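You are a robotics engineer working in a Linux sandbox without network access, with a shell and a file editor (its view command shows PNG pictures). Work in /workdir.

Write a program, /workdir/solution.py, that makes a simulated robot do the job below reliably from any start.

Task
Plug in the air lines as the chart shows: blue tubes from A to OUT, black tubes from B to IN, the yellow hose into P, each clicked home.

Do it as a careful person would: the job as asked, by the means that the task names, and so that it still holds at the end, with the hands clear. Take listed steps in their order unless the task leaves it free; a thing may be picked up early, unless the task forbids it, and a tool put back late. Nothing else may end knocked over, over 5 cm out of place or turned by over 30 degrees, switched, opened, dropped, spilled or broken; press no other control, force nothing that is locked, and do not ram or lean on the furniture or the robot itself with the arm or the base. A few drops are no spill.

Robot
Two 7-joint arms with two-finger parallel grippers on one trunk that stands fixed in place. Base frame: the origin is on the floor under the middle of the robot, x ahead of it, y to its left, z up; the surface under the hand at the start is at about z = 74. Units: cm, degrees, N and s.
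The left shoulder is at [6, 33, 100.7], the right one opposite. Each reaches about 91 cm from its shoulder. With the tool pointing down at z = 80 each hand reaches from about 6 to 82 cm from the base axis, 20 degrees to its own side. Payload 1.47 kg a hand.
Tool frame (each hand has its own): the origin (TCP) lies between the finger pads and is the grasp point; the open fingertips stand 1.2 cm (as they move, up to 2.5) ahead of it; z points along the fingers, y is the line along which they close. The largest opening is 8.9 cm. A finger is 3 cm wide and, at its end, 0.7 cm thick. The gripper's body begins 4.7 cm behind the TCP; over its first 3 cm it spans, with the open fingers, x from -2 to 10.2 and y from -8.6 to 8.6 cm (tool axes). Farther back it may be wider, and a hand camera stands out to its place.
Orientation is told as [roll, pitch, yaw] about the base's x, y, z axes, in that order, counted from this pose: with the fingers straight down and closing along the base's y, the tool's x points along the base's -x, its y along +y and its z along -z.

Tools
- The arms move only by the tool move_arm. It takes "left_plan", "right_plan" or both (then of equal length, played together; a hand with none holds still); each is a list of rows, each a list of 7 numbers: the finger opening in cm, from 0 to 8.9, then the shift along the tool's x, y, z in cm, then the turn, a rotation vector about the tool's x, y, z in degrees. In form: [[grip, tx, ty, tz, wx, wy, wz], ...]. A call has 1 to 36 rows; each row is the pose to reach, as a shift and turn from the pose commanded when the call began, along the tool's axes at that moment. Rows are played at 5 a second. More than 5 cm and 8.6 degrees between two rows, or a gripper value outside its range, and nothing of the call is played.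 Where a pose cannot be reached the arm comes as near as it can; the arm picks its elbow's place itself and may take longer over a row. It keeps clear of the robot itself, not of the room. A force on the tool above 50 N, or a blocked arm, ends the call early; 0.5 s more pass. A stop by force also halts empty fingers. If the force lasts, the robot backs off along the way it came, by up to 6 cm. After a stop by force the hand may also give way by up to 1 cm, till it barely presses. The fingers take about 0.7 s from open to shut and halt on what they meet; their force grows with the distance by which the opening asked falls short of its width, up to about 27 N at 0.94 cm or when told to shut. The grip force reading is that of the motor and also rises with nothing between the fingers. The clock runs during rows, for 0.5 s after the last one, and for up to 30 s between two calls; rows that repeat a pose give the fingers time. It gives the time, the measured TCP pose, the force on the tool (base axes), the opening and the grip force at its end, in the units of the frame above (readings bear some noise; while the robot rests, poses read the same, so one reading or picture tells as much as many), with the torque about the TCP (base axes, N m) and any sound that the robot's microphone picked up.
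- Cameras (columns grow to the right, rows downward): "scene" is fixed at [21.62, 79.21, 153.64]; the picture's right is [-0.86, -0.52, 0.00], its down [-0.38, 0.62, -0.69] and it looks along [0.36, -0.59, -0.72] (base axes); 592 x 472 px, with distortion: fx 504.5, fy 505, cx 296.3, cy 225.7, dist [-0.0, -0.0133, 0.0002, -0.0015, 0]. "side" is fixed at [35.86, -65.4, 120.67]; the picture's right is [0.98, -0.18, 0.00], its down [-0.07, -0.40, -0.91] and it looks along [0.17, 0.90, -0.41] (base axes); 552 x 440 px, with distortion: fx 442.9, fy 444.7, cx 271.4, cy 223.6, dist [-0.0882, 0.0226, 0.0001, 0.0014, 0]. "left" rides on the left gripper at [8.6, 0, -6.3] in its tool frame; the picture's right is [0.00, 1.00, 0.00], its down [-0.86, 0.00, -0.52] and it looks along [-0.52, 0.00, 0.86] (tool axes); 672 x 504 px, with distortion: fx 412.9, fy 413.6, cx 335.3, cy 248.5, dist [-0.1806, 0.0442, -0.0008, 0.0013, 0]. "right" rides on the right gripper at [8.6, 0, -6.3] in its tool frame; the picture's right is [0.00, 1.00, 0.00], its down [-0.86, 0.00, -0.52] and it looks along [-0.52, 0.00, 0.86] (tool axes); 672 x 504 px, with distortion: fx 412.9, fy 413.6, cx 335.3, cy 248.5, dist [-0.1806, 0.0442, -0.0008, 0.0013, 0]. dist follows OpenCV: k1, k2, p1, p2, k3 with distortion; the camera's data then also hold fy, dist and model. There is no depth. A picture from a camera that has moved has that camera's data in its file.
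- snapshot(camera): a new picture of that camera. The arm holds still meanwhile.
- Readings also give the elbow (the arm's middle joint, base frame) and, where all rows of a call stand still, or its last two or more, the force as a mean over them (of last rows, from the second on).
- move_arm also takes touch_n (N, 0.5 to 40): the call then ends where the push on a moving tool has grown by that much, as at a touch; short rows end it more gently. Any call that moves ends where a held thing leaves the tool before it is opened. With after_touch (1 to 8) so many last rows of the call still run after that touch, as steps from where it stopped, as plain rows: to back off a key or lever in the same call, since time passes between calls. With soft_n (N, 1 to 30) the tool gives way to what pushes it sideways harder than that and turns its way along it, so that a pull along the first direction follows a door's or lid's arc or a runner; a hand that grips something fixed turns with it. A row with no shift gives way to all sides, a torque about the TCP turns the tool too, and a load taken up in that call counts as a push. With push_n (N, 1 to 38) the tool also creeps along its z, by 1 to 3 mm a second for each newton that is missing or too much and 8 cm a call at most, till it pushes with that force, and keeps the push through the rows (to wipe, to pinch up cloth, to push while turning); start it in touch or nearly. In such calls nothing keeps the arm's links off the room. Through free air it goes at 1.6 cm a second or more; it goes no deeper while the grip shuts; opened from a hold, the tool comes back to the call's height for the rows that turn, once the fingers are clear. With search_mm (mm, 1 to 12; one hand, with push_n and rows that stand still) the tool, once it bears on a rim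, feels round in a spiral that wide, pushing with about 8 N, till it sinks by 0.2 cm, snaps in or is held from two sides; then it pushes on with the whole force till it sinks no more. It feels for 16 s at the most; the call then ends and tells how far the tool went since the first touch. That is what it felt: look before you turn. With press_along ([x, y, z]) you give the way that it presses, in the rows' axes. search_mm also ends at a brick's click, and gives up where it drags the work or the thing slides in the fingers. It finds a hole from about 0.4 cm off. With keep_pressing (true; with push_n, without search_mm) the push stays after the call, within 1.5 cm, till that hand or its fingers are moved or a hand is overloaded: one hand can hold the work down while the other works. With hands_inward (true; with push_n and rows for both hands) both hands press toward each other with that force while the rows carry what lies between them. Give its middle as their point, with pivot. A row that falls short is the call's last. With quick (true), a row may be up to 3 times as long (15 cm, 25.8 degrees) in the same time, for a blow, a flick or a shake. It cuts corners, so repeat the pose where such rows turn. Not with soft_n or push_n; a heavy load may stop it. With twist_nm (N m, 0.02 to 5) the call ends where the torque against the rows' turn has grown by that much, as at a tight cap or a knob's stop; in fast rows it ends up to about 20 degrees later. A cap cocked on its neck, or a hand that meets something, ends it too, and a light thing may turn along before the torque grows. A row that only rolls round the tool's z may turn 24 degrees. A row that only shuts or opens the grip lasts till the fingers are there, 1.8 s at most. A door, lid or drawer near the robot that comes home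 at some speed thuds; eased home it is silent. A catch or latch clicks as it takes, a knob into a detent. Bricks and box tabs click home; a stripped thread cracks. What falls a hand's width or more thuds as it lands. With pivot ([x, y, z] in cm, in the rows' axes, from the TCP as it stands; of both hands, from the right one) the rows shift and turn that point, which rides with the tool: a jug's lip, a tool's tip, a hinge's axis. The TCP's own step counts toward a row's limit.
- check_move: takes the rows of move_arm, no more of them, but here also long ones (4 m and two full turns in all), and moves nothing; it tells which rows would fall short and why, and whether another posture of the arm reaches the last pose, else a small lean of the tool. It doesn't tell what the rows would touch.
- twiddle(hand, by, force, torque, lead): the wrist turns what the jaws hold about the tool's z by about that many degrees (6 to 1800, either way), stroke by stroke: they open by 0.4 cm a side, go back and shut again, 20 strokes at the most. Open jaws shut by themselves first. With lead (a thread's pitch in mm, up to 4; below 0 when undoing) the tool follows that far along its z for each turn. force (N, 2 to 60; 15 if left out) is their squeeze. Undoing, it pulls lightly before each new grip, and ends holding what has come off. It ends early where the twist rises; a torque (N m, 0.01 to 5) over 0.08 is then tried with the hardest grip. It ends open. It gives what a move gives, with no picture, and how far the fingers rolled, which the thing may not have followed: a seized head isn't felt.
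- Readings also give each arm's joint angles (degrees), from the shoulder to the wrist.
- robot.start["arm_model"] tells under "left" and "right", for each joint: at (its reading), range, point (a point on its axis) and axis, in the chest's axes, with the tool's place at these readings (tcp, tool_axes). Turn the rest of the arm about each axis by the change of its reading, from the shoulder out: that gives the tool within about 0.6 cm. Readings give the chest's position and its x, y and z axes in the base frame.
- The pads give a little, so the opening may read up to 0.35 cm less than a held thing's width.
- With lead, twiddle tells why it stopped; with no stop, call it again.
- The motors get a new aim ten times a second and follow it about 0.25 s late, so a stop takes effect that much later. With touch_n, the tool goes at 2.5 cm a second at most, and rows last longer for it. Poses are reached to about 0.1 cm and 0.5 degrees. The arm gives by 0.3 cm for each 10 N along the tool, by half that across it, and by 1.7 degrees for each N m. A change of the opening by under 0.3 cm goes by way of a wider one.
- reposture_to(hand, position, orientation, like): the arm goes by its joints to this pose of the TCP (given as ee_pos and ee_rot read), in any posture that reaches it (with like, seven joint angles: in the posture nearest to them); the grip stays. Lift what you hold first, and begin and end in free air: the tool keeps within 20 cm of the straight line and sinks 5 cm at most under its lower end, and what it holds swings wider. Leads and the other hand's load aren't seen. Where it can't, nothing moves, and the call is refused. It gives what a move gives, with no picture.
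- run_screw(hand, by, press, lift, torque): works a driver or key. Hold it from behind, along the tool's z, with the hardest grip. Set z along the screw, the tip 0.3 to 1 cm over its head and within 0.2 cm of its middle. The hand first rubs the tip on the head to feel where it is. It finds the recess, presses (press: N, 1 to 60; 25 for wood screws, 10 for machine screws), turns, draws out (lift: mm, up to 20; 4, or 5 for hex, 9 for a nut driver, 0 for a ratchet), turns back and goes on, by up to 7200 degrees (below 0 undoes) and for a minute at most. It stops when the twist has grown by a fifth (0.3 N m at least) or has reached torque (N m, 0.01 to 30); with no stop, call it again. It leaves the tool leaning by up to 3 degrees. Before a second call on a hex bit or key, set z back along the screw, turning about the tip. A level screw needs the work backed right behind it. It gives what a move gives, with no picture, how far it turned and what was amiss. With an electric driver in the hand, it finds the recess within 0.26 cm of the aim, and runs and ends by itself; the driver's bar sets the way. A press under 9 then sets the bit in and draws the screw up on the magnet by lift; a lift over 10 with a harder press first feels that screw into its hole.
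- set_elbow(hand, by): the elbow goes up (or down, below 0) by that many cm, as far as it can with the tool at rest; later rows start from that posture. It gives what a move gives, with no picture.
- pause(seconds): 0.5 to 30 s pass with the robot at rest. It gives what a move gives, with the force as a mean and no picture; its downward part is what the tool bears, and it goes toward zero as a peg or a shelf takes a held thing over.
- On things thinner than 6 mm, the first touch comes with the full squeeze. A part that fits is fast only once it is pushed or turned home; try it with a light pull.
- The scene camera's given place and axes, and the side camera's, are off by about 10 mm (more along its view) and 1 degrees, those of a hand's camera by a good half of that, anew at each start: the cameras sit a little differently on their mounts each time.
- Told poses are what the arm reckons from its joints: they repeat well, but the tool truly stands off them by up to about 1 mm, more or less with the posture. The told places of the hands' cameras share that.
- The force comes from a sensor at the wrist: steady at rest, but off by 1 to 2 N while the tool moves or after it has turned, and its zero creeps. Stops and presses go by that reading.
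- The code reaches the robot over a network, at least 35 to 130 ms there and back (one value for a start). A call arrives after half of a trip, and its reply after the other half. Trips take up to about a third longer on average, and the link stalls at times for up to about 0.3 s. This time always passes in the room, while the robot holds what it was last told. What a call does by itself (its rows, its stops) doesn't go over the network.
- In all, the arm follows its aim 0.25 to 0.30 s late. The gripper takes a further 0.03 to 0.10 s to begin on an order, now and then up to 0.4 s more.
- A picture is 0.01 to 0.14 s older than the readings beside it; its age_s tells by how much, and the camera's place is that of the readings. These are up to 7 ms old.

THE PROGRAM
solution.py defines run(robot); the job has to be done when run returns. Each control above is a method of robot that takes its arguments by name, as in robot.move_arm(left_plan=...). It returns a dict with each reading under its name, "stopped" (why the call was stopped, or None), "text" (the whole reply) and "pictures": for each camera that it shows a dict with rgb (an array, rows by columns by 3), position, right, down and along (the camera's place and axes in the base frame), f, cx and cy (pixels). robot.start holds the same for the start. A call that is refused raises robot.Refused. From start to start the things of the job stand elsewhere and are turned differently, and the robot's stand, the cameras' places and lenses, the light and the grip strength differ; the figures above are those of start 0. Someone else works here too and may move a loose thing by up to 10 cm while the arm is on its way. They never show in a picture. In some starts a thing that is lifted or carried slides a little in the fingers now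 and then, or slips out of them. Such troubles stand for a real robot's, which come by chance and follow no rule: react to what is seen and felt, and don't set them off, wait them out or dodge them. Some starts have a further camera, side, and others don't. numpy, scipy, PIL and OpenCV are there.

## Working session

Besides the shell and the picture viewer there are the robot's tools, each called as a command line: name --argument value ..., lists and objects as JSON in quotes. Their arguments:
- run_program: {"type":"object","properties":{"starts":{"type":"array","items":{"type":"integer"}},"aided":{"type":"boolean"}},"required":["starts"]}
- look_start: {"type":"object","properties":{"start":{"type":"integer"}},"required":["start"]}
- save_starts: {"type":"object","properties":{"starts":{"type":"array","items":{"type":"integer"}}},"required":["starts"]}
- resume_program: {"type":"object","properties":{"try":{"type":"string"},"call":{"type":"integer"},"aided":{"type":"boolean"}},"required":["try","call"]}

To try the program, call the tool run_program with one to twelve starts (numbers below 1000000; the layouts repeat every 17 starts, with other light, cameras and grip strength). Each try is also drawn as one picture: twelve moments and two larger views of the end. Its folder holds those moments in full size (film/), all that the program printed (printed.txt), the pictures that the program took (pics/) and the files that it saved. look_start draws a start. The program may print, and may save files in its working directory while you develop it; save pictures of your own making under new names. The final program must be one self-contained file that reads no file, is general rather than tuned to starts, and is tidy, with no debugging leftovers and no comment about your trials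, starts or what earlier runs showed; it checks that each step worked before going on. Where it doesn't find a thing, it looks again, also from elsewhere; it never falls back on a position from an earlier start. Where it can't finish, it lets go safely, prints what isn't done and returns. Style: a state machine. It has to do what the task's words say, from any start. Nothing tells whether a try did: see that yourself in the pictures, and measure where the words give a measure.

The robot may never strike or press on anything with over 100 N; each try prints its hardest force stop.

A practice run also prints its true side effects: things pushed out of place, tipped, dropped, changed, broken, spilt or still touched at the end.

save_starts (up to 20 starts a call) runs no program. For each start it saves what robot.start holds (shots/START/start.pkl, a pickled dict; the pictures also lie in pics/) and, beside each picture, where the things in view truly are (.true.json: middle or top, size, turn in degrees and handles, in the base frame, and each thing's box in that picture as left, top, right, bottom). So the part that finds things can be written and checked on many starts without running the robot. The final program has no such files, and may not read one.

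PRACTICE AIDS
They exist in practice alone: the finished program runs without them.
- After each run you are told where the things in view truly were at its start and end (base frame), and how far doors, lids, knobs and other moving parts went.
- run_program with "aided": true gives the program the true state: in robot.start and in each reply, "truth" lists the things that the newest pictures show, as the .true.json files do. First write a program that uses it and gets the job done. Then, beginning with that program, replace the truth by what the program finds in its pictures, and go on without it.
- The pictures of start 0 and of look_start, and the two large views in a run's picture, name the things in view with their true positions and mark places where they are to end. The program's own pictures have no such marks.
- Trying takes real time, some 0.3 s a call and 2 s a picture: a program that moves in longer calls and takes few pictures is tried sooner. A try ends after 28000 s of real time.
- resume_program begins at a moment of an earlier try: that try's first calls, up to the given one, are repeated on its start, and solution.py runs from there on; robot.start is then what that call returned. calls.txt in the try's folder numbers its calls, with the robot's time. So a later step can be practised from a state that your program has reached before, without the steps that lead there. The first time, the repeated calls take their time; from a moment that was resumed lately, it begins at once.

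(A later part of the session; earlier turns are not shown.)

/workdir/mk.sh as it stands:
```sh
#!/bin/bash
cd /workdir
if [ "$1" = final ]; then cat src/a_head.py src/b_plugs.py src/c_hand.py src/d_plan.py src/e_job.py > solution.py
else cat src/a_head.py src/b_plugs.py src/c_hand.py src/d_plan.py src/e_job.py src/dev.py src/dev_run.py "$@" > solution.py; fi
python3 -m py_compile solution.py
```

run_program --starts '[19,20,22,24,25,26,27,28,29,30,31,33]' --aided true

```text
start 19: the program ran to its end; ended at 873 s after 406 calls; force stops 0; side effects: none; picture: runs/061_start19/film.png
truly, at the start (base frame, cm): blue air tube middle [32.1, 8.9, 74.4]; blue air plug middle [34.7, -13.2, 74.7], turned -173.0 degrees; blue air plug middle [29.5, 31.1, 74.7], turned 7.0 degrees; black air tube middle [54.4, 28.7, 74.4]; black air plug middle [56.7, 6.5, 74.7], turned -174.0 degrees; black air plug middle [51.7, 50.9, 74.7], turned 6.0 degrees; blue air tube middle [46.6, 11.6, 74.4]; blue air plug middle [44.9, -10.6, 74.7], turned 176.0 degrees; blue air plug middle [47.9, 34.0, 74.7], turned -4.0 degrees; black air tube middle [51.7, 20.5, 74.4]; black air plug middle [53.8, -1.8, 74.7], turned -175.0 degrees; black air plug middle [49.5, 42.7, 74.7], turned 5.0 degrees; yellow air hose middle [46.2, -25.8, 74.8]; yellow air plug middle [55.7, -15.5, 74.8], turned -88.0 degrees; air line chart middle [82.5, 12.1, 91.6], turned -92.0 degrees
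truly, at the end (base frame, cm): blue air tube middle [49.4, 28.5, 78.7]; blue air plug middle [58.9, 43.0, 79.8], turned 90.0 degrees; blue air plug middle [58.8, 15.0, 79.8], turned 89.0 degrees; black air tube middle [50.0, -8.1, 78.3]; black air plug middle [58.8, -23.0, 79.8], turned -90.0 degrees; black air plug middle [58.8, 5.0, 79.8], turned -89.0 degrees; blue air tube middle [47.4, -5.8, 76.8]; blue air plug middle [58.8, 0.2, 79.8], turned -90.0 degrees; blue air plug middle [58.8, -11.0, 79.8], turned -90.0 degrees; black air tube middle [47.2, 26.2, 78.5]; black air plug middle [58.9, 31.0, 79.8], turned 90.0 degrees; black air plug middle [58.8, 19.8, 79.8], turned 90.0 degrees; yellow air hose middle [51.9, -12.0, 77.8]; yellow air plug middle [58.8, 9.9, 79.8], turned -86.0 degrees; white bottle middle [56.7, -90.5, 85.0], turned -61.0 degrees
shuffled by call 89
put_down: the left arm was stopped: stopped in row 2 (left hand): the held thing left the tool; the commanded pose is now the measured one
All air lines are plugged in.

start 20: the program ran to its end; ended at 783 s after 369 calls; force stops 0; side effects: none; picture: runs/061_start20/film.png
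truly, at the start (base frame, cm): blue air tube middle [32.4, 32.5, 74.4]; blue air plug middle [35.3, 10.3, 74.7], turned -173.0 degrees; blue air plug middle [29.6, 54.7, 74.7], turned 7.0 degrees; black air tube middle [45.7, 44.4, 74.4]; black air plug middle [42.7, 22.3, 74.7], turned 173.0 degrees; black air plug middle [48.4, 66.6, 74.7], turned -7.0 degrees; blue air tube middle [47.5, 24.7, 74.4]; blue air plug middle [44.9, 2.6, 74.7], turned 173.0 degrees; blue air plug middle [49.7, 47.0, 74.7], turned -6.0 degrees; black air tube middle [56.7, 39.3, 74.4]; black air plug middle [58.4, 17.1, 74.7], turned -176.0 degrees; black air plug middle [55.0, 61.6, 74.7], turned 4.0 degrees; yellow air hose middle [44.8, -12.1, 74.8]; yellow air plug middle [51.6, 0.9, 74.8], turned -95.0 degrees; air line chart middle [82.4, 22.6, 91.6], turned -92.0 degrees
truly, at the end (base frame, cm): blue air tube middle [47.6, 10.5, 76.8]; blue air plug middle [58.8, 4.0, 79.8], turned -90.0 degrees; blue air plug middle [58.8, 15.2, 79.8], turned -91.0 degrees; black air tube middle [47.2, 41.1, 77.8]; black air plug middle [58.9, 46.0, 79.8], turned -90.0 degrees; black air plug middle [58.9, 34.8, 79.8], turned -90.0 degrees; blue air tube middle [49.6, 43.9, 78.0]; blue air plug middle [58.9, 30.0, 79.8], turned -91.0 degrees; blue air plug middle [58.9, 58.0, 79.8], turned -90.0 degrees; black air tube middle [49.8, 6.2, 78.1]; black air plug middle [58.8, -8.0, 79.8], turned -90.0 degrees; black air plug middle [58.9, 20.0, 79.8], turned -90.0 degrees; yellow air hose middle [51.8, 2.6, 77.6]; yellow air plug middle [58.8, 24.9, 79.8], turned -87.0 degrees; white bottle middle [56.7, -75.5, 85.0], turned -61.0 degrees; white bottle middle [56.4, -80.7, 85.0], turned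 -90.0 degrees
shuffled by call 95
All air lines are plugged in.

start 22: the program ran to its end; ended at 829 s after 376 calls; force stops 1, the hardest at 50 N; side effects: none; picture: runs/061_start22/film.png
truly, at the start (base frame, cm): blue air tube middle [36.9, 10.4, 74.4]; blue air plug middle [37.9, -11.9, 74.7], turned -178.0 degrees; blue air plug middle [36.0, 32.8, 74.7], turned 2.0 degrees; black air tube middle [39.9, 23.6, 74.4]; black air plug middle [41.7, 1.3, 74.7], turned -175.0 degrees; black air plug middle [37.7, 45.9, 74.7], turned 5.0 degrees; blue air tube middle [56.5, 17.1, 74.4]; blue air plug middle [56.1, -5.2, 74.7], turned 180.0 degrees; blue air plug middle [56.4, 39.5, 74.7], turned 0.0 degrees; black air tube middle [52.0, 20.8, 74.4]; black air plug middle [52.3, -1.5, 74.7], turned -179.0 degrees; black air plug middle [51.7, 43.2, 74.7], turned 1.0 degrees; yellow air hose middle [46.7, -27.9, 74.8]; yellow air plug middle [57.1, -19.3, 74.8], turned -84.0 degrees; air line chart middle [82.8, 10.0, 91.6], turned -90.0 degrees
truly, at the end (base frame, cm): blue air tube middle [47.6, -4.3, 77.0]; blue air plug middle [58.8, -11.0, 79.8], turned -90.0 degrees; blue air plug middle [58.8, 0.2, 79.8], turned -90.0 degrees; black air tube middle [50.0, -8.1, 78.3]; black air plug middle [58.8, -23.0, 79.8], turned -91.0 degrees; black air plug middle [58.8, 5.0, 79.8], turned -89.0 degrees; blue air tube middle [49.3, 28.7, 77.8]; blue air plug middle [58.9, 43.0, 79.8], turned -90.0 degrees; blue air plug middle [58.9, 15.0, 79.8], turned -91.0 degrees; black air tube middle [47.3, 24.7, 77.8]; black air plug middle [58.9, 31.0, 79.8], turned -90.0 degrees; black air plug middle [58.8, 19.8, 79.7], turned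 -91.0 degrees; yellow air hose middle [51.9, -12.0, 77.8]; yellow air plug middle [58.8, 9.9, 79.8], turned -86.0 degrees; white bottle middle [56.7, -90.5, 85.0], turned -61.0 degrees
shuffled by call 105
put_down: the left arm was stopped: stopped in row 12 (left hand): the force on the tool passed its limit at 50 N (the readings are from after the stop); the commanded pose is now the measured one
All air lines are plugged in.

start 24: the program ran to its end; ended at 800 s after 364 calls; force stops 0; side effects: none; picture: runs/061_start24/film.png
truly, at the start (base frame, cm): blue air tube middle [39.8, 28.7, 74.5]; blue air plug middle [37.3, 6.6, 74.8], turned 173.0 degrees; blue air plug middle [41.4, 51.0, 74.7], turned -3.0 degrees; black air tube middle [37.0, 15.6, 74.4]; black air plug middle [41.9, -6.3, 74.7], turned -167.0 degrees; black air plug middle [31.8, 37.3, 74.7], turned 13.0 degrees; blue air tube middle [44.4, 8.7, 74.4]; blue air plug middle [43.5, -13.6, 74.7], turned 178.0 degrees; blue air plug middle [44.8, 31.1, 74.7], turned -2.0 degrees; black air tube middle [50.2, 20.4, 74.4]; black air plug middle [53.3, -1.7, 74.7], turned -172.0 degrees; black air plug middle [47.1, 42.6, 74.7], turned 8.0 degrees; yellow air hose middle [44.0, -27.4, 74.8]; yellow air plug middle [50.3, -16.4, 74.8], turned -84.0 degrees
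truly, at the end (base frame, cm): blue air tube middle [49.4, 29.5, 78.1]; blue air plug middle [58.8, 15.0, 79.7], turned -91.0 degrees; blue air plug middle [58.8, 42.9, 79.8], turned -89.0 degrees; black air tube middle [50.1, -8.2, 77.5]; black air plug middle [58.8, -23.0, 79.8], turned -91.0 degrees; black air plug middle [58.8, 4.9, 79.8], turned -89.0 degrees; blue air tube middle [47.4, -5.0, 77.1]; blue air plug middle [58.8, -11.0, 79.8], turned 87.0 degrees; blue air plug middle [58.8, 0.2, 79.8], turned 90.0 degrees; black air tube middle [47.3, 24.6, 77.8]; black air plug middle [58.9, 31.0, 79.8], turned -90.0 degrees; black air plug middle [58.8, 19.8, 79.8], turned -89.0 degrees; yellow air hose middle [52.0, -11.9, 77.3]; yellow air plug middle [58.8, 9.9, 79.8], turned -87.0 degrees; white bottle middle [56.7, -90.5, 85.0], turned -61.0 degrees
shuffled by call 102
All air lines are plugged in.

start 25: the program ran to its end; ended at 880 s after 414 calls; force stops 0; side effects: none; picture: runs/061_start25/film.png
truly, at the start (base frame, cm): blue air tube middle [36.3, 26.4, 74.4]; blue air plug middle [36.7, 4.1, 74.7], turned -179.0 degrees; blue air plug middle [36.0, 48.8, 74.7], turned 1.0 degrees; black air tube middle [41.9, 23.5, 74.4]; black air plug middle [42.9, 1.1, 74.7], turned -177.0 degrees; black air plug middle [40.6, 45.8, 74.7], turned 3.0 degrees; blue air tube middle [58.8, 36.7, 74.4]; blue air plug middle [58.4, 14.4, 74.7], turned 180.0 degrees; blue air plug middle [58.7, 59.1, 74.7], turned 0.0 degrees; black air tube middle [51.5, 21.6, 74.4]; black air plug middle [52.9, -0.7, 74.7], turned -176.0 degrees; black air plug middle [50.0, 43.9, 74.7], turned 4.0 degrees; yellow air hose middle [46.1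, -18.4, 74.8]; yellow air plug middle [55.7, -10.5, 74.8], turned -90.0 degrees
truly, at the end (base frame, cm): blue air tube middle [49.4, 39.6, 78.1]; blue air plug middle [58.9, 53.0, 79.8], turned -90.0 degrees; blue air plug middle [58.8, 25.0, 79.7], turned -91.0 degrees; black air tube middle [47.2, 35.5, 78.0]; black air plug middle [58.9, 41.0, 79.8], turned -90.0 degrees; black air plug middle [58.8, 29.8, 79.8], turned 88.0 degrees; blue air tube middle [47.6, 5.0, 76.9]; blue air plug middle [58.8, -1.0, 79.8], turned -90.0 degrees; blue air plug middle [58.8, 10.2, 79.8], turned -91.0 degrees; black air tube middle [49.9, 1.5, 77.3]; black air plug middle [58.8, -13.0, 79.8], turned -90.0 degrees; black air plug middle [58.8, 14.9, 79.8], turned -89.0 degrees; yellow air hose middle [51.8, -2.2, 77.3]; yellow air plug middle [58.8, 19.8, 79.8], turned -86.0 degrees; white bottle middle [56.7, -80.5, 85.0], turned -61.0 degrees; white bottle middle [56.4, -85.7, 85.0], turned -90.0 degrees
shuffled by call 81
All air lines are plugged in.

start 26: the program ran to its end; ended at 1107 s after 538 calls; force stops 0; side effects: none; picture: runs/061_start26/film.png
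truly, at the start (base frame, cm): blue air tube middle [32.6, 40.1, 74.4]; blue air plug middle [35.2, 17.8, 74.7], turned -173.0 degrees; blue air plug middle [30.1, 62.3, 74.7], turned 7.0 degrees; black air tube middle [38.6, 24.5, 74.4]; black air plug middle [38.5, 2.2, 74.7], turned 180.0 degrees; black air plug middle [38.5, 46.9, 74.7], turned 0.0 degrees; blue air tube middle [49.5, 43.4, 74.5]; blue air plug middle [50.7, 21.2, 74.8], turned -171.0 degrees; blue air plug middle [49.0, 65.8, 74.7], turned 0.0 degrees; black air tube middle [50.4, 31.3, 74.4]; black air plug middle [48.5, 9.1, 74.7], turned 176.0 degrees; black air plug middle [52.4, 53.6, 74.7], turned -5.0 degrees; yellow air hose middle [39.6, -13.1, 74.8]; yellow air plug middle [47.0, -4.5, 74.8], turned -93.0 degrees; air line chart middle [77.8, 25.0, 91.6], turned -90.0 degrees
truly, at the end (base frame, cm): blue air tube middle [44.5, 44.5, 77.9]; blue air plug middle [53.9, 58.0, 79.8], turned -90.0 degrees; blue air plug middle [53.9, 30.0, 79.8], turned -90.0 degrees; black air tube middle [45.0, 7.0, 78.2]; black air plug middle [53.8, -8.0, 79.8], turned -91.0 degrees; black air plug middle [53.9, 20.0, 79.8], turned -90.0 degrees; blue air tube middle [42.9, 8.4, 76.8]; blue air plug middle [53.7, 3.9, 79.8], turned -88.0 degrees; blue air plug middle [53.8, 15.2, 79.8], turned -92.0 degrees; black air tube middle [42.4, 39.7, 77.5]; black air plug middle [53.9, 34.8, 79.8], turned -90.0 degrees; black air plug middle [53.9, 46.0, 79.8], turned -90.0 degrees; yellow air hose middle [47.0, 3.1, 77.7]; yellow air plug middle [53.8, 24.9, 79.8], turned -86.0 degrees; white bottle middle [51.7, -75.5, 85.0], turned -61.0 degrees; white bottle middle [51.4, -80.7, 85.0], turned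 -90.0 degrees
shuffled by call 82
put_down: the left hand lost its hold
put_down: the left hand lost its hold
put_down: the left hand lost its hold
put_down: the left hand lost its hold
put_down: the left hand lost its hold
put_down: the left hand lost its hold
put_down: the left hand lost its hold
All air lines are plugged in.

start 27: the program ran to its end; ended at 844 s after 407 calls; force stops 0; side effects: none; picture: runs/061_start27/film.png
truly, at the start (base frame, cm): blue air tube middle [41.5, 24.3, 74.4]; blue air plug middle [42.5, 2.2, 74.7], turned 177.0 degrees; blue air plug middle [39.6, 46.5, 74.7], turned 2.0 degrees; black air tube middle [42.1, 31.9, 74.6]; black air plug middle [36.6, 10.6, 74.7], turned 157.0 degrees; black air plug middle [42.0, 54.0, 74.7], turned 8.0 degrees; blue air tube middle [52.5, 26.1, 74.4]; blue air plug middle [48.9, 4.1, 74.7], turned 171.0 degrees; blue air plug middle [55.0, 48.4, 74.7], turned -4.0 degrees; black air tube middle [56.8, 43.1, 74.4]; black air plug middle [58.8, 20.9, 74.7], turned -175.0 degrees; black air plug middle [54.7, 65.4, 74.7], turned 5.0 degrees; yellow air hose middle [44.6, -12.9, 74.8]; yellow air plug middle [52.0, -3.5, 74.8], turned -89.0 degrees; air line chart middle [82.3, 18.5, 91.6], turned -92.0 degrees
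truly, at the end (base frame, cm): blue air tube middle [47.6, 10.8, 76.9]; blue air plug middle [58.8, 4.0, 79.8], turned -90.0 degrees; blue air plug middle [58.8, 15.2, 79.8], turned -91.0 degrees; black air tube middle [47.2, 41.1, 77.8]; black air plug middle [58.9, 46.0, 79.8], turned -90.0 degrees; black air plug middle [58.8, 34.8, 79.8], turned -90.0 degrees; blue air tube middle [49.2, 43.9, 77.9]; blue air plug middle [58.9, 58.0, 79.8], turned -90.0 degrees; blue air plug middle [58.8, 30.0, 79.8], turned -91.0 degrees; black air tube middle [49.9, 6.7, 78.2]; black air plug middle [58.8, -8.0, 79.8], turned -91.0 degrees; black air plug middle [58.8, 20.0, 79.8], turned -90.0 degrees; yellow air hose middle [51.9, 3.0, 77.7]; yellow air plug middle [58.8, 24.9, 79.8], turned -86.0 degrees; white bottle middle [56.7, -75.5, 85.0], turned -61.0 degrees; white bottle middle [56.4, -80.7, 85.0], turned -90.0 degrees
shuffled by call 98
pick: the fingers closed without the black plug
All air lines are plugged in.

start 28: the program ran to its end; ended at 853 s after 390 calls; force stops 0; side effects: none; picture: runs/061_start28/film.png
truly, at the start (base frame, cm): blue air tube middle [40.4, 18.1, 74.4]; blue air plug middle [41.3, -4.3, 74.7], turned -178.0 degrees; blue air plug middle [39.6, 40.4, 74.7], turned 2.0 degrees; black air tube middle [45.5, 5.8, 74.4]; black air plug middle [44.4, -16.6, 74.7], turned 178.0 degrees; black air plug middle [46.3, 28.1, 74.7], turned -2.0 degrees; blue air tube middle [60.2, 20.8, 74.4]; blue air plug middle [63.6, -1.2, 74.7], turned -171.0 degrees; blue air plug middle [55.9, 42.8, 74.7], turned 10.0 degrees; black air tube middle [58.8, 10.8, 74.4]; black air plug middle [59.7, -11.5, 74.7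], turned -178.0 degrees; black air plug middle [58.7, 33.2, 74.8], turned 0.0 degrees; yellow air hose middle [50.7, -29.2, 74.8]; yellow air plug middle [59.3, -18.5, 74.8], turned -95.0 degrees
truly, at the end (base frame, cm): blue air tube middle [54.4, 24.5, 77.9]; blue air plug middle [63.9, 38.0, 79.8], turned -90.0 degrees; blue air plug middle [63.8, 10.0, 79.8], turned -91.0 degrees; black air tube middle [52.2, 21.0, 77.6]; black air plug middle [63.9, 26.0, 79.8], turned -90.0 degrees; black air plug middle [63.8, 14.8, 79.8], turned -90.0 degrees; blue air tube middle [52.7, -10.9, 76.8]; blue air plug middle [63.8, -16.0, 79.8], turned -90.0 degrees; blue air plug middle [63.8, -4.8, 79.7], turned -91.0 degrees; black air tube middle [55.2, -12.6, 78.4]; black air plug middle [63.8, -28.0, 79.8], turned 89.0 degrees; black air plug middle [63.8, 0.0, 79.8], turned 90.0 degrees; yellow air hose middle [57.0, -16.9, 77.8]; yellow air plug middle [63.8, 4.9, 79.8], turned -87.0 degrees
shuffled by call 107
All air lines are plugged in.

start 29: the program ran to its end; ended at 1197 s after 603 calls; force stops 0; side effects: none; picture: runs/061_start29/film.png
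truly, at the start (base frame, cm): blue air tube middle [29.0, 13.2, 74.4]; blue air plug middle [33.2, -8.7, 74.7], turned -169.0 degrees; blue air plug middle [24.8, 35.2, 74.7], turned 11.0 degrees; black air tube middle [39.3, 29.3, 74.4]; black air plug middle [37.5, 7.0, 74.7], turned 176.0 degrees; black air plug middle [40.7, 51.6, 74.7], turned -4.0 degrees; blue air tube middle [47.9, 19.6, 74.4]; blue air plug middle [42.1, -1.9, 74.7], turned 167.0 degrees; blue air plug middle [52.3, 41.4, 74.7], turned -9.0 degrees; black air tube middle [46.5, 28.1, 74.5]; black air plug middle [49.9, 6.2, 74.8], turned -166.0 degrees; black air plug middle [45.9, 50.5, 74.7], turned -3.0 degrees; yellow air hose middle [41.7, -21.6, 74.8]; yellow air plug middle [52.2, -14.2, 74.8], turned -97.0 degrees
truly, at the end (base frame, cm): blue air tube middle [42.4, 0.3, 77.4]; blue air plug middle [53.8, -6.0, 79.8], turned -90.0 degrees; blue air plug middle [53.8, 5.2, 79.8], turned -90.0 degrees; black air tube middle [44.3, -3.8, 78.8]; black air plug middle [53.8, -18.0, 79.8], turned -90.0 degrees; black air plug middle [53.9, 10.0, 79.8], turned -90.0 degrees; blue air tube middle [44.1, 33.7, 78.2]; blue air plug middle [53.9, 48.0, 79.8], turned -91.0 degrees; blue air plug middle [53.9, 20.0, 79.8], turned -91.0 degrees; black air tube middle [52.5, 14.8, 74.4]; black air plug middle [52.1, -7.5, 74.7], turned -180.0 degrees; black air plug middle [53.9, 37.1, 74.7], turned -5.0 degrees; yellow air hose middle [35.8, -28.3, 74.8]; yellow air plug middle [27.7, -12.0, 74.8], turned -16.0 degrees; white bottle middle [51.7, -85.5, 85.0], turned -61.0 degrees; white bottle middle [51.4, -90.7, 85.0], turned -90.0 degrees
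shuffled by call 94
pick: the fingers closed without the black plug
pick: the fingers closed without the black plug
insert: the plug did not click into port pusher OUT
put_down: the left hand lost its hold
put_down: the left hand lost its hold
Not plugged in: pusher IN, 1B, P.

start 30: the program ran to its end; ended at 558 s after 266 calls; force stops 0; side effects: air blue tube0a on the floor; air blue tube0b on the floor; picture: runs/061_start30/film.png
truly, at the start (base frame, cm): blue air tube middle [43.4, 21.8, 74.4]; blue air plug middle [38.9, -0.1, 74.7], turned 168.0 degrees; blue air plug middle [48.0, 43.6, 74.7], turned -12.0 degrees; black air tube middle [44.2, 2.8, 74.4]; black air plug middle [40.3, -19.3, 74.7], turned 170.0 degrees; black air plug middle [47.8, 24.8, 74.7], turned -10.0 degrees; blue air tube middle [53.4, 17.0, 74.4]; blue air plug middle [53.3, -5.3, 74.7], turned -180.0 degrees; blue air plug middle [53.1, 39.4, 74.7], turned 0.0 degrees; black air tube middle [61.2, 23.7, 74.4]; black air plug middle [59.1, 1.4, 74.7], turned 174.0 degrees; black air plug middle [63.4, 45.9, 74.7], turned -6.0 degrees; yellow air hose middle [50.6, -32.6, 74.8]; yellow air plug middle [59.6, -22.8, 74.8], turned -83.0 degrees
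truly, at the end (base frame, cm): blue air tube middle [14.4, 16.5, 0.4]; blue air plug middle [-4.7, 27.3, 0.7], turned 75.0 degrees; blue air plug middle [28.1, -0.3, 0.7], turned -151.0 degrees; black air tube middle [40.8, 25.4, 74.4]; black air plug middle [41.9, 3.1, 74.7], turned -177.0 degrees; black air plug middle [38.5, 47.6, 74.7], turned 6.0 degrees; blue air tube middle [52.4, -10.8, 77.7]; blue air plug middle [63.8, -16.0, 79.8], turned -90.0 degrees; blue air plug middle [63.8, -4.8, 79.8], turned -90.0 degrees; black air tube middle [55.2, 24.7, 74.4]; black air plug middle [55.5, 2.3, 74.7], turned -179.0 degrees; black air plug middle [55.0, 47.1, 74.7], turned 1.0 degrees; yellow air hose middle [45.3, -34.2, 74.8]; yellow air plug middle [36.7, -15.1, 74.8], turned -8.0 degrees
shuffled by call 88
pick: the fingers closed without the blue plug
No blue plug can be taken for port 1A.
Not plugged in: pusher OUT, pusher IN, 1B, 1A, P, 2B, lifter IN.

start 31: the program ran to its end; ended at 869 s after 388 calls; force stops 0; side effects: none; picture: runs/061_start31/film.png
truly, at the start (base frame, cm): blue air tube middle [34.3, 23.5, 74.4]; blue air plug middle [34.9, 1.2, 74.7], turned -179.0 degrees; blue air plug middle [33.8, 45.9, 74.7], turned 1.0 degrees; black air tube middle [52.2, 23.5, 74.4]; black air plug middle [55.3, 1.4, 74.7], turned -174.0 degrees; black air plug middle [47.8, 45.4, 74.7], turned 12.0 degrees; blue air tube middle [42.6, 17.1, 74.4]; blue air plug middle [46.7, -4.9, 74.7], turned -169.0 degrees; blue air plug middle [38.1, 39.0, 74.7], turned 11.0 degrees; black air tube middle [58.0, 8.4, 74.4]; black air plug middle [59.1, -13.9, 74.7], turned -177.0 degrees; black air plug middle [56.7, 30.7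, 74.7], turned 3.0 degrees; yellow air hose middle [46.4, -26.8, 74.8]; yellow air plug middle [56.4, -19.3, 74.8], turned -97.0 degrees
truly, at the end (base frame, cm): blue air tube middle [47.6, -4.3, 76.9]; blue air plug middle [58.8, -11.0, 79.8], turned -90.0 degrees; blue air plug middle [58.8, 0.2, 79.8], turned -91.0 degrees; black air tube middle [50.0, -8.1, 78.2]; black air plug middle [58.8, -23.0, 79.7], turned -91.0 degrees; black air plug middle [58.8, 5.0, 79.8], turned -89.0 degrees; blue air tube middle [49.2, 28.7, 77.9]; blue air plug middle [58.9, 43.0, 79.8], turned -89.0 degrees; blue air plug middle [58.8, 15.0, 79.8], turned -91.0 degrees; black air tube middle [47.3, 24.7, 77.8]; black air plug middle [58.9, 31.0, 79.8], turned -90.0 degrees; black air plug middle [58.9, 19.8, 79.8], turned -90.0 degrees; yellow air hose middle [51.9, -12.0, 77.7]; yellow air plug middle [58.8, 9.9, 79.8], turned -86.0 degrees; white bottle middle [56.7, -90.5, 85.0], turned -61.0 degrees
shuffled by call 104
All air lines are plugged in.

start 33: the program ran to its end; ended at 988 s after 475 calls; force stops 0; side effects: none; picture: runs/061_start33/film.png
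truly, at the start (base frame, cm): blue air tube middle [37.7, 14.8, 74.4]; blue air plug middle [38.0, -7.5, 74.7], turned -179.0 degrees; blue air plug middle [37.4, 37.2, 74.7], turned 1.0 degrees; black air tube middle [42.4, 14.3, 74.4]; black air plug middle [39.8, -7.9, 74.7], turned 172.0 degrees; black air plug middle [43.4, 36.6, 74.7], turned -1.0 degrees; blue air tube middle [45.6, 12.1, 74.4]; blue air plug middle [43.4, -10.0, 74.7], turned 175.0 degrees; blue air plug middle [47.1, 34.4, 74.7], turned -5.0 degrees; black air tube middle [55.6, 22.1, 74.4]; black air plug middle [59.1, 0.0, 74.7], turned -171.0 degrees; black air plug middle [52.1, 44.2, 74.7], turned 9.0 degrees; yellow air hose middle [45.0, -25.0, 74.8]; yellow air plug middle [52.7, -13.0, 74.8], turned -87.0 degrees
truly, at the end (base frame, cm): blue air tube middle [49.3, 29.5, 78.2]; blue air plug middle [58.9, 43.0, 79.8], turned -90.0 degrees; blue air plug middle [58.8, 15.0, 79.8], turned -91.0 degrees; black air tube middle [47.2, 25.9, 78.0]; black air plug middle [58.9, 31.0, 79.8], turned -90.0 degrees; black air plug middle [58.8, 19.8, 79.8], turned -89.0 degrees; blue air tube middle [47.7, -5.9, 76.8]; blue air plug middle [58.8, -11.0, 79.8], turned -90.0 degrees; blue air plug middle [58.8, 0.2, 79.8], turned -90.0 degrees; black air tube middle [49.9, -8.3, 78.1]; black air plug middle [58.8, -23.0, 79.8], turned -91.0 degrees; black air plug middle [58.8, 5.0, 79.8], turned -90.0 degrees; yellow air hose middle [51.9, -12.0, 77.6]; yellow air plug middle [58.8, 9.9, 79.8], turned -86.0 degrees; white bottle middle [56.7, -90.5, 85.0], turned -61.0 degrees
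shuffled by call 88
put_down: the left hand lost its hold
put_down: the left hand lost its hold
put_down: the left hand lost its hold
put_down: the left hand lost its hold
put_down: the left hand lost its hold
All air lines are plugged in.
```

```bash
cd /workdir && python3 near.py '061*' | cut -c1-190
```

```text
061_start19 shifts 8 Fmax 11
     #56 thud
     #141 left ('black', [-11.2, 25.4], 92, 0.73) 1.05 0 0.0 PART room 0.7 strain 0.0 -> ('black', [-11.2, 42.0], 90, 0.73) depth -0.12
     #142 !! Setback('the left arm was stopped: stopped in row 2 (left hand): the held thing left the tool; the commanded pose is now the measured one')
     #170 left ('black', [-7.0, 26.4], 90, 0.67) 1.05 0 0.0 PART room 0.7 strain 0.0 -> ('black', [-8.0, 42.0], 90, 0.67) depth -0.1
     #191 left ('blue', [-12.8, -6.2], -96, 0.88) 1.05 0.0 0.0 PART room 0.7 strain 0.0 -> 2A depth -0.13
     #236 left ('blue', [-11.1, 24.4], 100, 0.78) -2.4 0 0.0  room 0.37 strain 0.0 -> ('blue', [-14.4, 21.4], 100, 0.78) depth 0.46
061_start20 shifts 6 Fmax 9
     #212 left ('blue', [-15.2, -22.5], -96, 0.85) 1.05 0.0 0.0 PART room 0.7 strain 0.0 -> 1A depth -0.06
061_start22 shifts 7 Fmax 9
     #154 left ('black', [-18.1, 25.2], 93, 0.85) 1.05 0 0  room 0.17 strain 0.0 -> ('black', [-18.0, 42.0], 90, 0.85) depth 0.32
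     #155 !! Setback('the left arm was stopped: stopped in row 12 (left hand): the force on the tool passed its limit at 50 N (the readings are from after the stop); the comma
     #224 left ('blue', [-19.4, 45.9], 90, 0.6) 1.05 0.0 0.0 PART room 0.7 strain 0.0 -> 1A depth -0.05
061_start24 shifts 7 Fmax 10
061_start25 shifts 8 Fmax 19
     #151 left ('black', [-9.8, 23.9], 94, 0.56) 1.05 0 0.0 PART room 0.7 strain 0.0 -> ('black', [-9.6, 49.4], 90, 0.56) depth -0.06
     #190 left ('blue', [-8.0, 39.4], 96, 0.74) 1.05 0.0 0.0 PART room 0.59 strain 0.0 -> 2A depth 0.3
061_start26 shifts 10 Fmax 12
     #115 left ('black', [-2.5, 28.6], 84, 0.83) 1.05 0 -24  room 1.09 strain 0.0 -> ('black', [-8.0, 42.0], 90, 0.83) depth 0.69
     #116 !! Setback('the left hand lost its hold')
     #141 left ('black', [-2.5, 28.8], 87, 0.77) 1.05 0 -24  room 0.92 strain 0.0 -> ('black', [-8.0, 42.0], 90, 0.77) depth 0.65
     #142 !! Setback('the left hand lost its hold')
     #167 left ('black', [-2.1, 28.6], 84, 0.83) 1.05 0 -24  room 1.04 strain 0.0 -> ('black', [-8.0, 42.0], 90, 0.83) depth 0.71
     #168 !! Setback('the left hand lost its hold')
     #194 left ('blue', [-23.7, 34.4], 75, 0.52) 1.05 0.0 0.0 PART room 0.7 strain 0.0 -> 2A depth 0.04
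     #244 left ('black', [-1.9, 28.6], 82, 0.8) 1.05 0 -24  room 1.15 strain 0.0 -> ('black', [-8.0, 42.0], 90, 0.8) depth 0.72
     #245 !! Setback('the left hand lost its hold')
     #277 left ('black', [-1.7, 28.6], 82, 0.79) 1.05 0 -24  room 0.94 strain 0.0 -> ('black', [-8.0, 42.0], 90, 0.79) depth 0.69
     #278 !! Setback('the left hand lost its hold')
     #310 left ('black', [-1.6, 28.6], 82, 0.78) 1.05 0 -24  room 0.89 strain 0.0 -> ('black', [-8.0, 42.0], 90, 0.78) depth 0.71
     #311 !! Setback('the left hand lost its hold')
     #371 left ('black', [-1.7, 28.5], 81, 0.78) 1.05 0 -24  room 1.15 strain 0.0 -> ('black', [-6.5, 43.4], 90, 0.78) depth 0.69
     #372 !! Setback('the left hand lost its hold')
     #407 left ('blue', [-11.9, 35.6], 52, 0.79) 1.05 0.0 0.0 PART room 0.7 strain 0.0 -> pusher OUT depth 0.05
061_start27 shifts 7 Fmax 10
     #128 !! Setback('the fingers closed without the black plug')
     #153 left ('black', [-11.4, 33.3], 98, 0.82) 1.05 0 0.0 PART room 0.7 strain 0.0 -> ('black', [-11.1, 42.0], 90, 0.82) depth -0.07
     #172 left ('black', [-12.9, 27.8], 106, 0.55) 1.05 0 0.0 PART room 0.7 strain 0.0 -> ('black', [-16.9, 42.0], 90, 0.55) depth 0.27
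061_start28 shifts 8 Fmax 20
     #158 left ('black', [-4.2, 27.5], 75, 0.41) 1.05 0 -8  room 1.02 strain 0.0 -> ('black', [-8.0, 42.0], 90, 0.41) depth 0.14
061_start29 shifts 11 Fmax 24
     #142 !! Setback('the fingers closed without the black plug')
     #167 !! Setback('the fingers closed without the black plug')
     #347 left ('blue', [-18.2, 32.8], 69, 0.87) 1.05 0.0 0.0 PART room 0.7 strain 0.0 -> pusher OUT depth 0.24
     #379 !! Setback('the plug did not click into port pusher OUT')
     #418 left ('blue', [-13.8, 34.1], 57, 0.83) 1.05 0.0 0.0 PART room 0.7 strain 0.0 -> pusher OUT depth -0.07
     #481 look again
     #496 look again
     #510 look again
     #533 !! Setback('the left hand lost its hold')
     #557 look again
     #571 look again
     #594 !! Setback('the left hand lost its hold')
061_start30 shifts 7 Fmax 12
     #136 left ('black', [-17.1, 19.7], 82, 0.75) 1.05 0 0  room 0.04 strain 0.0 -> ('black', [-26.3, 42.0], 90, 0.75) depth 0.51
     #211 thud
     #212 !! Setback('the fingers closed without the blue plug')
     #237 look again
     #252 look again
061_start31 shifts 8 Fmax 10
     #139 left ('black', [-10.9, 36.0], 98, 0.46) 1.05 0 0.0 PART room 0.7 strain 0.0 -> ('black', [-13.6, 43.4], 90, 0.46) depth -0.04
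     #215 left ('blue', [-12.7, 32.4], 114, 0.27) 1.05 0 0  room 0.32 strain 0.0 -> ('blue', [-17.2, 32.4], 114, 0.27) depth -0.05
     #234 left ('blue', [-17.7, 31.8], 126, 0.25) 1.05 0.0 0.0 PART room 0.7 strain 0.0 -> 1A depth -0.06
061_start33 shifts 10 Fmax 12
     #118 left ('black', [-6.6, 34.6], 93, 0.8) 1.05 0 -8  room 0.02 strain 0.0 -> ('black', [-2.0, 42.0], 90, 0.8) depth 0.86
     #119 !! Setback('the left hand lost its hold')
     #142 left ('black', [-6.6, 34.6], 92, 0.81) 1.05 0 -8  room 0.07 strain 0.0 -> ('black', [-2.0, 42.0], 90, 0.81) depth 0.89
     #143 !! Setback('the left hand lost its hold')
     #166 left ('black', [-6.6, 34.5], 90, 0.82) 1.05 0 -8  room 0.11 strain 0.0 -> ('black', [-2.0, 42.0], 90, 0.82) depth 0.82
     #167 !! Setback('the left hand lost its hold')
     #238 left ('black', [-6.4, 34.4], 90, 0.83) 1.05 0 -8  room 0.01 strain 0.0 -> ('black', [-2.0, 42.0], 90, 0.83) depth 0.81
     #239 !! Setback('the left hand lost its hold')
     #272 left ('black', [-6.4, 34.4], 90, 0.71) 1.05 0 -8  room 0.04 strain 0.0 -> ('black', [-2.0, 42.0], 90, 0.71) depth 0.67
     #273 !! Setback('the left hand lost its hold')
     #306 left ('black', [-6.6, 34.6], 90, 0.59) 1.05 0 -8  room 0.15 strain 0.0 -> ('black', [-2.0, 42.0], 90, 0.59) depth 0.11
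```

```bash
cd /workdir && python3 sh.py 061_start30 0 200 | cut -c1-500
```

```text
== FIND_BENCH  # 0 == CALIBRATE  # 1 bench [64.97  4.96 74.1 ] -0.03 [array([ 0.1 , -0.04,  0.04, -0.67, -0.25, -0.2 ]), array([-0.09, -0.32,  0.19,  0.11, -0.5 ,  0.11])]
== SURVEY  # 21 seen [('black', [-6.0, -3.5], -93, 0.8), ('blue', [-26.1, -5.0], -104, 0.76), ('black', [-1.4, 40.8], 84, 0.75), ('black', [-24.6, -24.3], -99, 0.75), ('black', [-17.2, 19.7], 81, 0.74), ('blue', [-11.6, -10.1], -90, 0.72), ('yellow', [-5.3, -27.9], 6, 0.68), ('blue', [-16.8, 38.5], 76, 0.66), ('blue', [-11.9, 34.2], 90, 0.66)]
HARNESS black to [-9.6 -2.9] 92
== PICK  # 28 grip left ('black', [-1.4, 40.8], 84, 0.75) 1.05 0.0 0  room 0.96 strain 0.0 -> ('black', [-10.2, 19.4], 92, 0.0) depth -0.08
== SURVEY  # 42 seen [('black', [-9.1, -24.9], -82, 0.81), ('blue', [-9.5, -10.2], -81, 0.79), ('black', [-9.2, 19.6], 93, 0.76), ('black', [-24.6, -24.3], -99, 0.75), ('blue', [-26.1, -5.0], -102, 0.75), ('black', [-17.2, 19.7], 80, 0.72), ('yellow', [-5.2, -27.9], 6, 0.69), ('blue', [-16.9, 38.7], 78, 0.63), ('blue', [-11.8, 34.2], 90, 0.63)]
HARNESS blue to [-26.6   4.7] 101
== PICK  # 48 grip left ('blue', [-16.9, 38.7], 78, 0.63) 1.05 0.0 0  room 1.12 strain 0.0 -> ('blue', [-30.9, 26.6], 101, 0.0) depth -0.09
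== SURVEY  # 62 seen [('blue', [-22.0, -17.1], -75, 0.83), ('black', [-9.2, -24.9], -84, 0.79), ('black', [-9.2, 19.5], 93, 0.77), ('blue', [-9.6, -10.2], -82, 0.76), ('black', [-24.7, -24.2], -99, 0.75), ('black', [-17.1, 19.7], 80, 0.74), ('yellow', [-5.3, -27.9], 8, 0.7), ('blue', [-30.8, 26.6], 100, 0.7), ('blue', [-11.8, 34.2], 90, 0.66)]
HARNESS blue to [-16.9  17.1] 98
== PICK  # 68 grip left ('blue', [-11.8, 34.2], 90, 0.66) 1.05 0.0 0  room 1.15 strain 0.0 -> ('blue', [-20.1, 39.3], 98, 0.0) depth -0.07
== SURVEY  # 82 seen [('black', [-9.8, -25.0], -93, 0.87), ('blue', [-22.0, -17.1], -75, 0.83), ('blue', [-12.3, -4.4], -80, 0.77), ('black', [-24.6, -24.3], -99, 0.77), ('black', [-17.0, 19.7], 81, 0.75), ('black', [-10.1, 19.7], 93, 0.7), ('blue', [-30.8, 26.6], 100, 0.7), ('yellow', [-5.3, -27.9], 6, 0.69), ('blue', [-20.0, 39.3], 99, 0.65)]
HARNESS no grip black
HARNESS done 88
== SURVEY  # 88 seen [('black', [-9.8, -25.0], -93, 0.87), ('blue', [-21.9, -17.1], -74, 0.83), ('black', [-24.6, -24.3], -99, 0.79), ('blue', [-12.3, -4.4], -80, 0.78), ('black', [-10.2, 19.6], 93, 0.74), ('black', [-17.1, 19.8], 82, 0.73), ('blue', [-30.8, 26.6], 100, 0.71), ('blue', [-20.0, 39.3], 99, 0.65), ('yellow', [-5.3, -27.9], 8, 0.6)]
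== CHOOSE  # 94 grip right ('yellow', [-5.3, -27.9], 8, 0.6) 1.05 0 0  room 0.93 strain 0.3 -> ('yellow', [-28.9, -19.9], 55, 0.6) depth -0.07
== PICK  # 94 grip right ('yellow', [-5.3, -27.9], 8, 0.6) 1.05 0 0  room 0.93 strain 0.3 -> ('yellow', [-28.9, -19.9], 55, 0.6) depth -0.2
== PUT_DOWN  # 101 == SURVEY  # 105 seen [('black', [-9.7, -25.0], -93, 0.85), ('blue', [-21.8, -17.1], -74, 0.83), ('black', [-24.7, -24.2], -99, 0.77), ('black', [-17.0, 19.6], 80, 0.77), ('yellow', [-28.2, -20.0], 82, 0.76), ('blue', [-12.3, -4.4], -80, 0.75), ('black', [-10.2, 19.6], 93, 0.73), ('blue', [-30.8, 26.6], 100, 0.7), ('blue', [-20.0, 39.3], 99, 0.63)]
== CHOOSE  # 114 grip left ('black', [-10.2, 19.6], 93, 0.73) 1.05 0 0  room 1.0 strain 0.0 -> ('black', [-10.1, 42.0], 90, 0.73) depth -0.2
== PICK  # 114 grip left ('black', [-10.2, 19.6], 93, 0.73) 1.05 0 0  room 1.0 strain 0.0 -> ('black', [-10.1, 42.0], 90, 0.73) depth -0.07
== PUT_DOWN  # 120 == SURVEY  # 124 seen [('black', [-9.4, -2.5], -90, 0.83), ('blue', [-22.0, -17.1], -75, 0.83), ('black', [-24.6, -24.3], -98, 0.79), ('yellow', [-28.2, -20.2], 82, 0.76), ('black', [-17.1, 19.7], 82, 0.75), ('blue', [-12.3, -4.4], -78, 0.74), ('blue', [-30.8, 26.6], 100, 0.71), ('black', [-9.9, 41.9], 92, 0.67), ('blue', [-19.9, 39.3], 98, 0.63)]
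== CHOOSE  # 130 grip left ('black', [-17.1, 19.7], 82, 0.75) 1.05 0 0  room 0.04 strain 0.0 -> ('black', [-26.3, 42.0], 90, 0.75) depth -0.07
== PICK  # 130 grip left ('black', [-17.1, 19.7], 82, 0.75) 1.05 0 0  room 0.04 strain 0.0 -> ('black', [-26.3, 42.0], 90, 0.75) depth 0.51
== PUT_DOWN  # 136 == SURVEY  # 140 seen [('black', [-9.4, -2.5], -90, 0.82), ('blue', [-19.7, 1.5], -64, 0.74), ('blue', [-12.3, -4.3], -76, 0.74), ('yellow', [-28.4, -20.0], 82, 0.73), ('blue', [-20.0, 39.4], 104, 0.69), ('black', [-9.9, 42.0], 92, 0.66), ('black', [-20.5, -2.0], -80, 0.6), ('black', [-26.3, 42.3], 90, 0.46)]
== CHOOSE  # 146 grip left ('blue', [-20.0, 39.4], 104, 0.69) 1.05 0.0 0.0  room 1.02 strain 0.0 -> 2A depth 0.51
== PICK  # 146 grip left ('blue', [-20.0, 39.4], 104, 0.69) 1.05 0.0 0.0  room 1.02 strain 0.0 -> 2A depth -0.06
== LAY_OUT  # 152 landing [-22.4 -36. ]
== INSERT  # 157 == SURVEY  # 164 seen [('blue', [-26.4, -38.5], -88, 0.8)]
== CHOOSE  # 167 grip right ('blue', [-26.4, -38.5], -88, 0.8) -2.4 0 0.0  room 1.07 strain 0.0 -> ('blue', [-21.9, -38.5], -88, 0.8) depth -0.06
== PICK  # 167 grip right ('blue', [-26.4, -38.5], -88, 0.8) -2.4 0 0.0  room 1.07 strain 0.0 -> ('blue', [-21.9, -38.5], -88, 0.8) depth -0.07
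== PUT_DOWN  # 173 == SURVEY  # 177 seen [('blue', [-22.5, -39.1], -78, 0.61)]
== CHOOSE  # 179 grip right ('blue', [-22.5, -39.1], -78, 0.61) 1.05 0.0 0.0  room 1.15 strain 0.0 -> lifter OUT depth -0.07
== PICK  # 179 grip right ('blue', [-22.5, -39.1], -78, 0.61) 1.05 0.0 0.0  room 1.15 strain 0.0 -> lifter OUT depth -0.09
== CARRY  # 185 == INSERT  # 187 == SURVEY  # 194 
```

View /workdir/runs/061_start30/film.png

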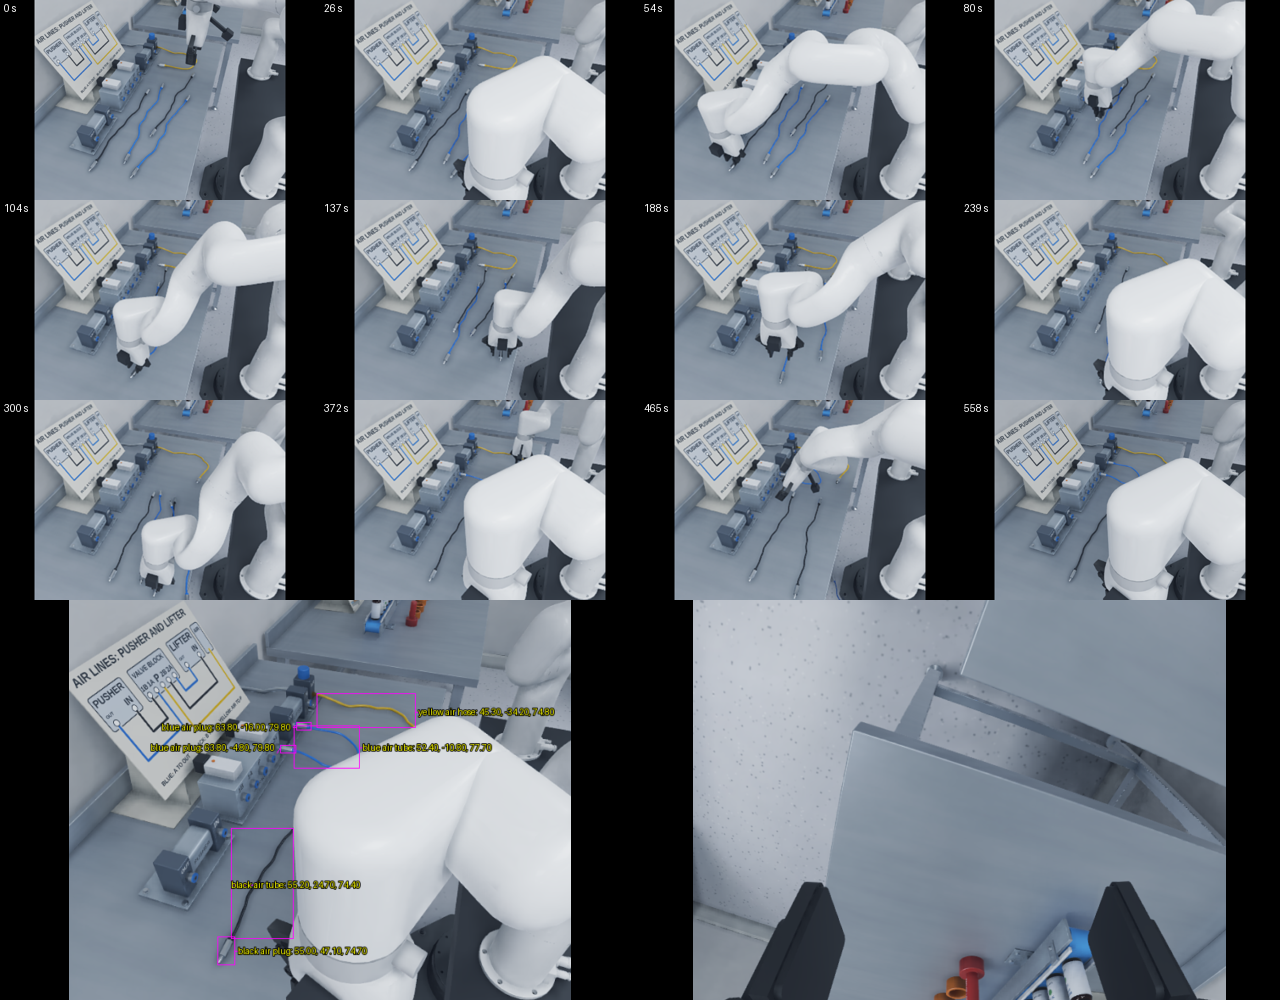

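```bash
cd /workdir && ./mk.sh final && python3 sh.py 061_start30 128 214 -t | cut -c1-330 | grep -v '^$' | grep -v 'snap left $' | head -70; python3 sh.py 061_start30 204 214 -m | cut -c1-200
```

```text
  #128 snap left  blu(-22,-17,0.8|-72,87) blu(-31,27,0.7|101,90) bla(-25,-24,0.7|-99,90) bla(-17,20,0.7|80,90) blu(-12,-5,0.7|-80,90) blu(-20,39,0.7|98,90) bla(-9,-3,0.7|-89,90) bla(-10,42,0.7|91,89) yel(-28,-20,0.8|82,90)
  #130 snap left  
seen [('black', [-9.4, -2.5], -90, 0.83), ('blue', [-22.0, -17.1], -75, 0.83), ('black', [-24.6, -24.3], -98, 0.79), ('yellow', [-28.2, -20.2], 82, 0.76), ('black', [-17.1, 19.7], 82, 0.75), ('blue', [-12.3, -4.4], -78, 0.74), ('blue', [-30.8, 26.6], 100, 0.71), ('black', [-9.9, 41.9], 92, 0.67), ('blue', [-19.9, 39.3], 98, 0.63
== CHOOSE  # 130
grip left ('black', [-17.1, 19.7], 82, 0.75) 1.05 0 0  room 0.04 strain 0.0 -> ('black', [-26.3, 42.0], 90, 0.75) depth -0.07
== PICK  # 130
  #132 snap left  
grip left ('black', [-17.1, 19.7], 82, 0.75) 1.05 0 0  room 0.04 strain 0.0 -> ('black', [-26.3, 42.0], 90, 0.75) depth 0.51
== PUT_DOWN  # 136
== SURVEY  # 140
  #142 snap left  blu(-20,1,0.8|-60,86) blu(-37,42,0.6|106,87) bla(-21,-2,0.7|-81,90) bla(-26,42,0.7|91,90) blu(-12,-4,0.7|-76,90) blu(-20,40,0.7|103,90)
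  #144 snap left  
  #146 snap left  
seen [('black', [-9.4, -2.5], -90, 0.82), ('blue', [-19.7, 1.5], -64, 0.74), ('blue', [-12.3, -4.3], -76, 0.74), ('yellow', [-28.4, -20.0], 82, 0.73), ('blue', [-20.0, 39.4], 104, 0.69), ('black', [-9.9, 42.0], 92, 0.66), ('black', [-20.5, -2.0], -80, 0.6), ('black', [-26.3, 42.3], 90, 0.46)]
== CHOOSE  # 146
grip left ('blue', [-20.0, 39.4], 104, 0.69) 1.05 0.0 0.0  room 1.02 strain 0.0 -> 2A depth 0.51
== PICK  # 146
  #148 snap left  
grip left ('blue', [-20.0, 39.4], 104, 0.69) 1.05 0.0 0.0  room 1.02 strain 0.0 -> 2A depth -0.06
== LAY_OUT  # 152
landing [-22.4 -36. ]
  #157 snap left  blu(-25,-38,0.7|-78,90) blu(-5,-10,10.0|0,90)
== INSERT  # 157
== SURVEY  # 164
  #167 snap right  blu(-26,-39,0.7|-88,90) blu(-1,-10,5.8|1,89)
seen [('blue', [-26.4, -38.5], -88, 0.8)]
== CHOOSE  # 167
grip right ('blue', [-26.4, -38.5], -88, 0.8) -2.4 0 0.0  room 1.07 strain 0.0 -> ('blue', [-21.9, -38.5], -88, 0.8) depth -0.06
== PICK  # 167
  #169 snap right  
grip right ('blue', [-26.4, -38.5], -88, 0.8) -2.4 0 0.0  room 1.07 strain 0.0 -> ('blue', [-21.9, -38.5], -88, 0.8) depth -0.07
== PUT_DOWN  # 173
== SURVEY  # 177
  #179 snap right  blu(-22,-39,0.7|-78,90) blu(-1,-10,5.8|0,89)
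seen [('blue', [-22.5, -39.1], -78, 0.61)]
== CHOOSE  # 179
grip right ('blue', [-22.5, -39.1], -78, 0.61) 1.05 0.0 0.0  room 1.15 strain 0.0 -> lifter OUT depth -0.07
== PICK  # 179
  #181 snap right  
grip right ('blue', [-22.5, -39.1], -78, 0.61) 1.05 0.0 0.0  room 1.15 strain 0.0 -> lifter OUT depth -0.09
== CARRY  # 185
  #187 snap right  blu(-5,-21,10.1|0,90) blu(-1,-10,5.8|0,90)
== INSERT  # 187
== SURVEY  # 194
  #198 snap left  blu(-1,-21,5.8|0,90)
  #200 snap left  
  #202 snap left  
seen [('black', [-9.4, -2.4], -90, 0.83), ('blue', [-19.6, 1.4], -64, 0.73), ('yellow', [-28.1, -20.1], 82, 0.73), ('black', [-9.9, 42.0], 92, 0.64), ('black', [-20.6, -1.9], -84, 0.62), ('black', [-26.2, 42.3], 90, 0.46)]
== CHOOSE  # 202
grip left ('blue', [-19.6, 1.4], -64, 0.73) 1.05 0.0 0.0 PART room 0.7 strain 0.7 -> 1A depth -0.09
== PICK  # 202
  #205 snap left  
  thud at 211
!! Setback('the fingers closed without the blue plug')
== RECOVER  # 212
  #204 t=439.1 l n=7 [44.91, 7.2, 89.07] [-0.1, 0.0, -64.6] F [-0.5, -0.7, 0.7] w 2.85 0.1 q [18, 5, 16, 124, -2, 51, 150]
  #206 t=441.0 l n=5 [47.38, 2.19, 79.14] [-0.1, 0.0, -64.6] F [-0.5, -0.9, 0.4] w 0.0 20.3 q [23, 24, 14, 118, -9, 39, 158]
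  #207 t=442.2 l n=3 [47.32, 2.29, 77.6] [-0.1, 0.0, -64.6] F [-0.5, -1.0, 0.9] w 0.0 20.8 q [24, 26, 13, 118, -9, 37, 159]
  #208 t=443.4 l n=3 [47.32, 2.26, 76.9] [-0.1, 0.0, -64.6] F [0.0, 0.0, -0.3] w 0.0 19.4 q [24, 27, 13, 118, -10, 36, 159]
  #209 t=445.0 l n=3 [47.32, 2.26, 76.92] [0.4, -0.1, -64.6] F [0.11, -0.09, -0.13] w 3.4 0.0 q [24, 26, 13, 118, -10, 36, 159]
  #210 t=447.0 l n=7 [44.9, 7.19, 76.88] [-0.1, -0.1, -64.6] F [0.2, 0.3, -0.3] w 3.4 0.0 q [20, 20, 13, 129, -8, 32, 155]
  #211 t=448.6 l n=6 [44.97, 7.13, 76.46] [-0.1, 0.0, -64.6] F [-0.3, -0.2, 0.2] w 3.4 0.0 q [21, 20, 13, 129, -8, 31, 155] the force on the tool changed by as much as was asked{'heard': 'thud, thud',
  #212 t=450.2 l n=3 [44.96, 7.13, 76.46] [-0.1, 0.0, -64.6] F [-0.14, -0.05, 0.17] w 0.0 20.2 q [21, 20, 13, 129, -8, 31, 155]
!! Setback('the fingers closed without the blue plug')
== RECOVER  # 212
  #213 t=451.9 l n=3 [44.97, 7.12, 76.5] [0.0, 0.0, -64.6] F [-0.44, -0.28, 0.74] w 2.8 0.0 q [21, 20, 13, 129, -8, 31, 155]
  #214 t=452.9 l n=2 [44.99, 7.22, 84.45] [0.0, -0.1, -64.6] F [-0.6, -0.2, 0.0] w 2.8 0.1 q [19, 10, 14, 127, -3, 43, 151]
```

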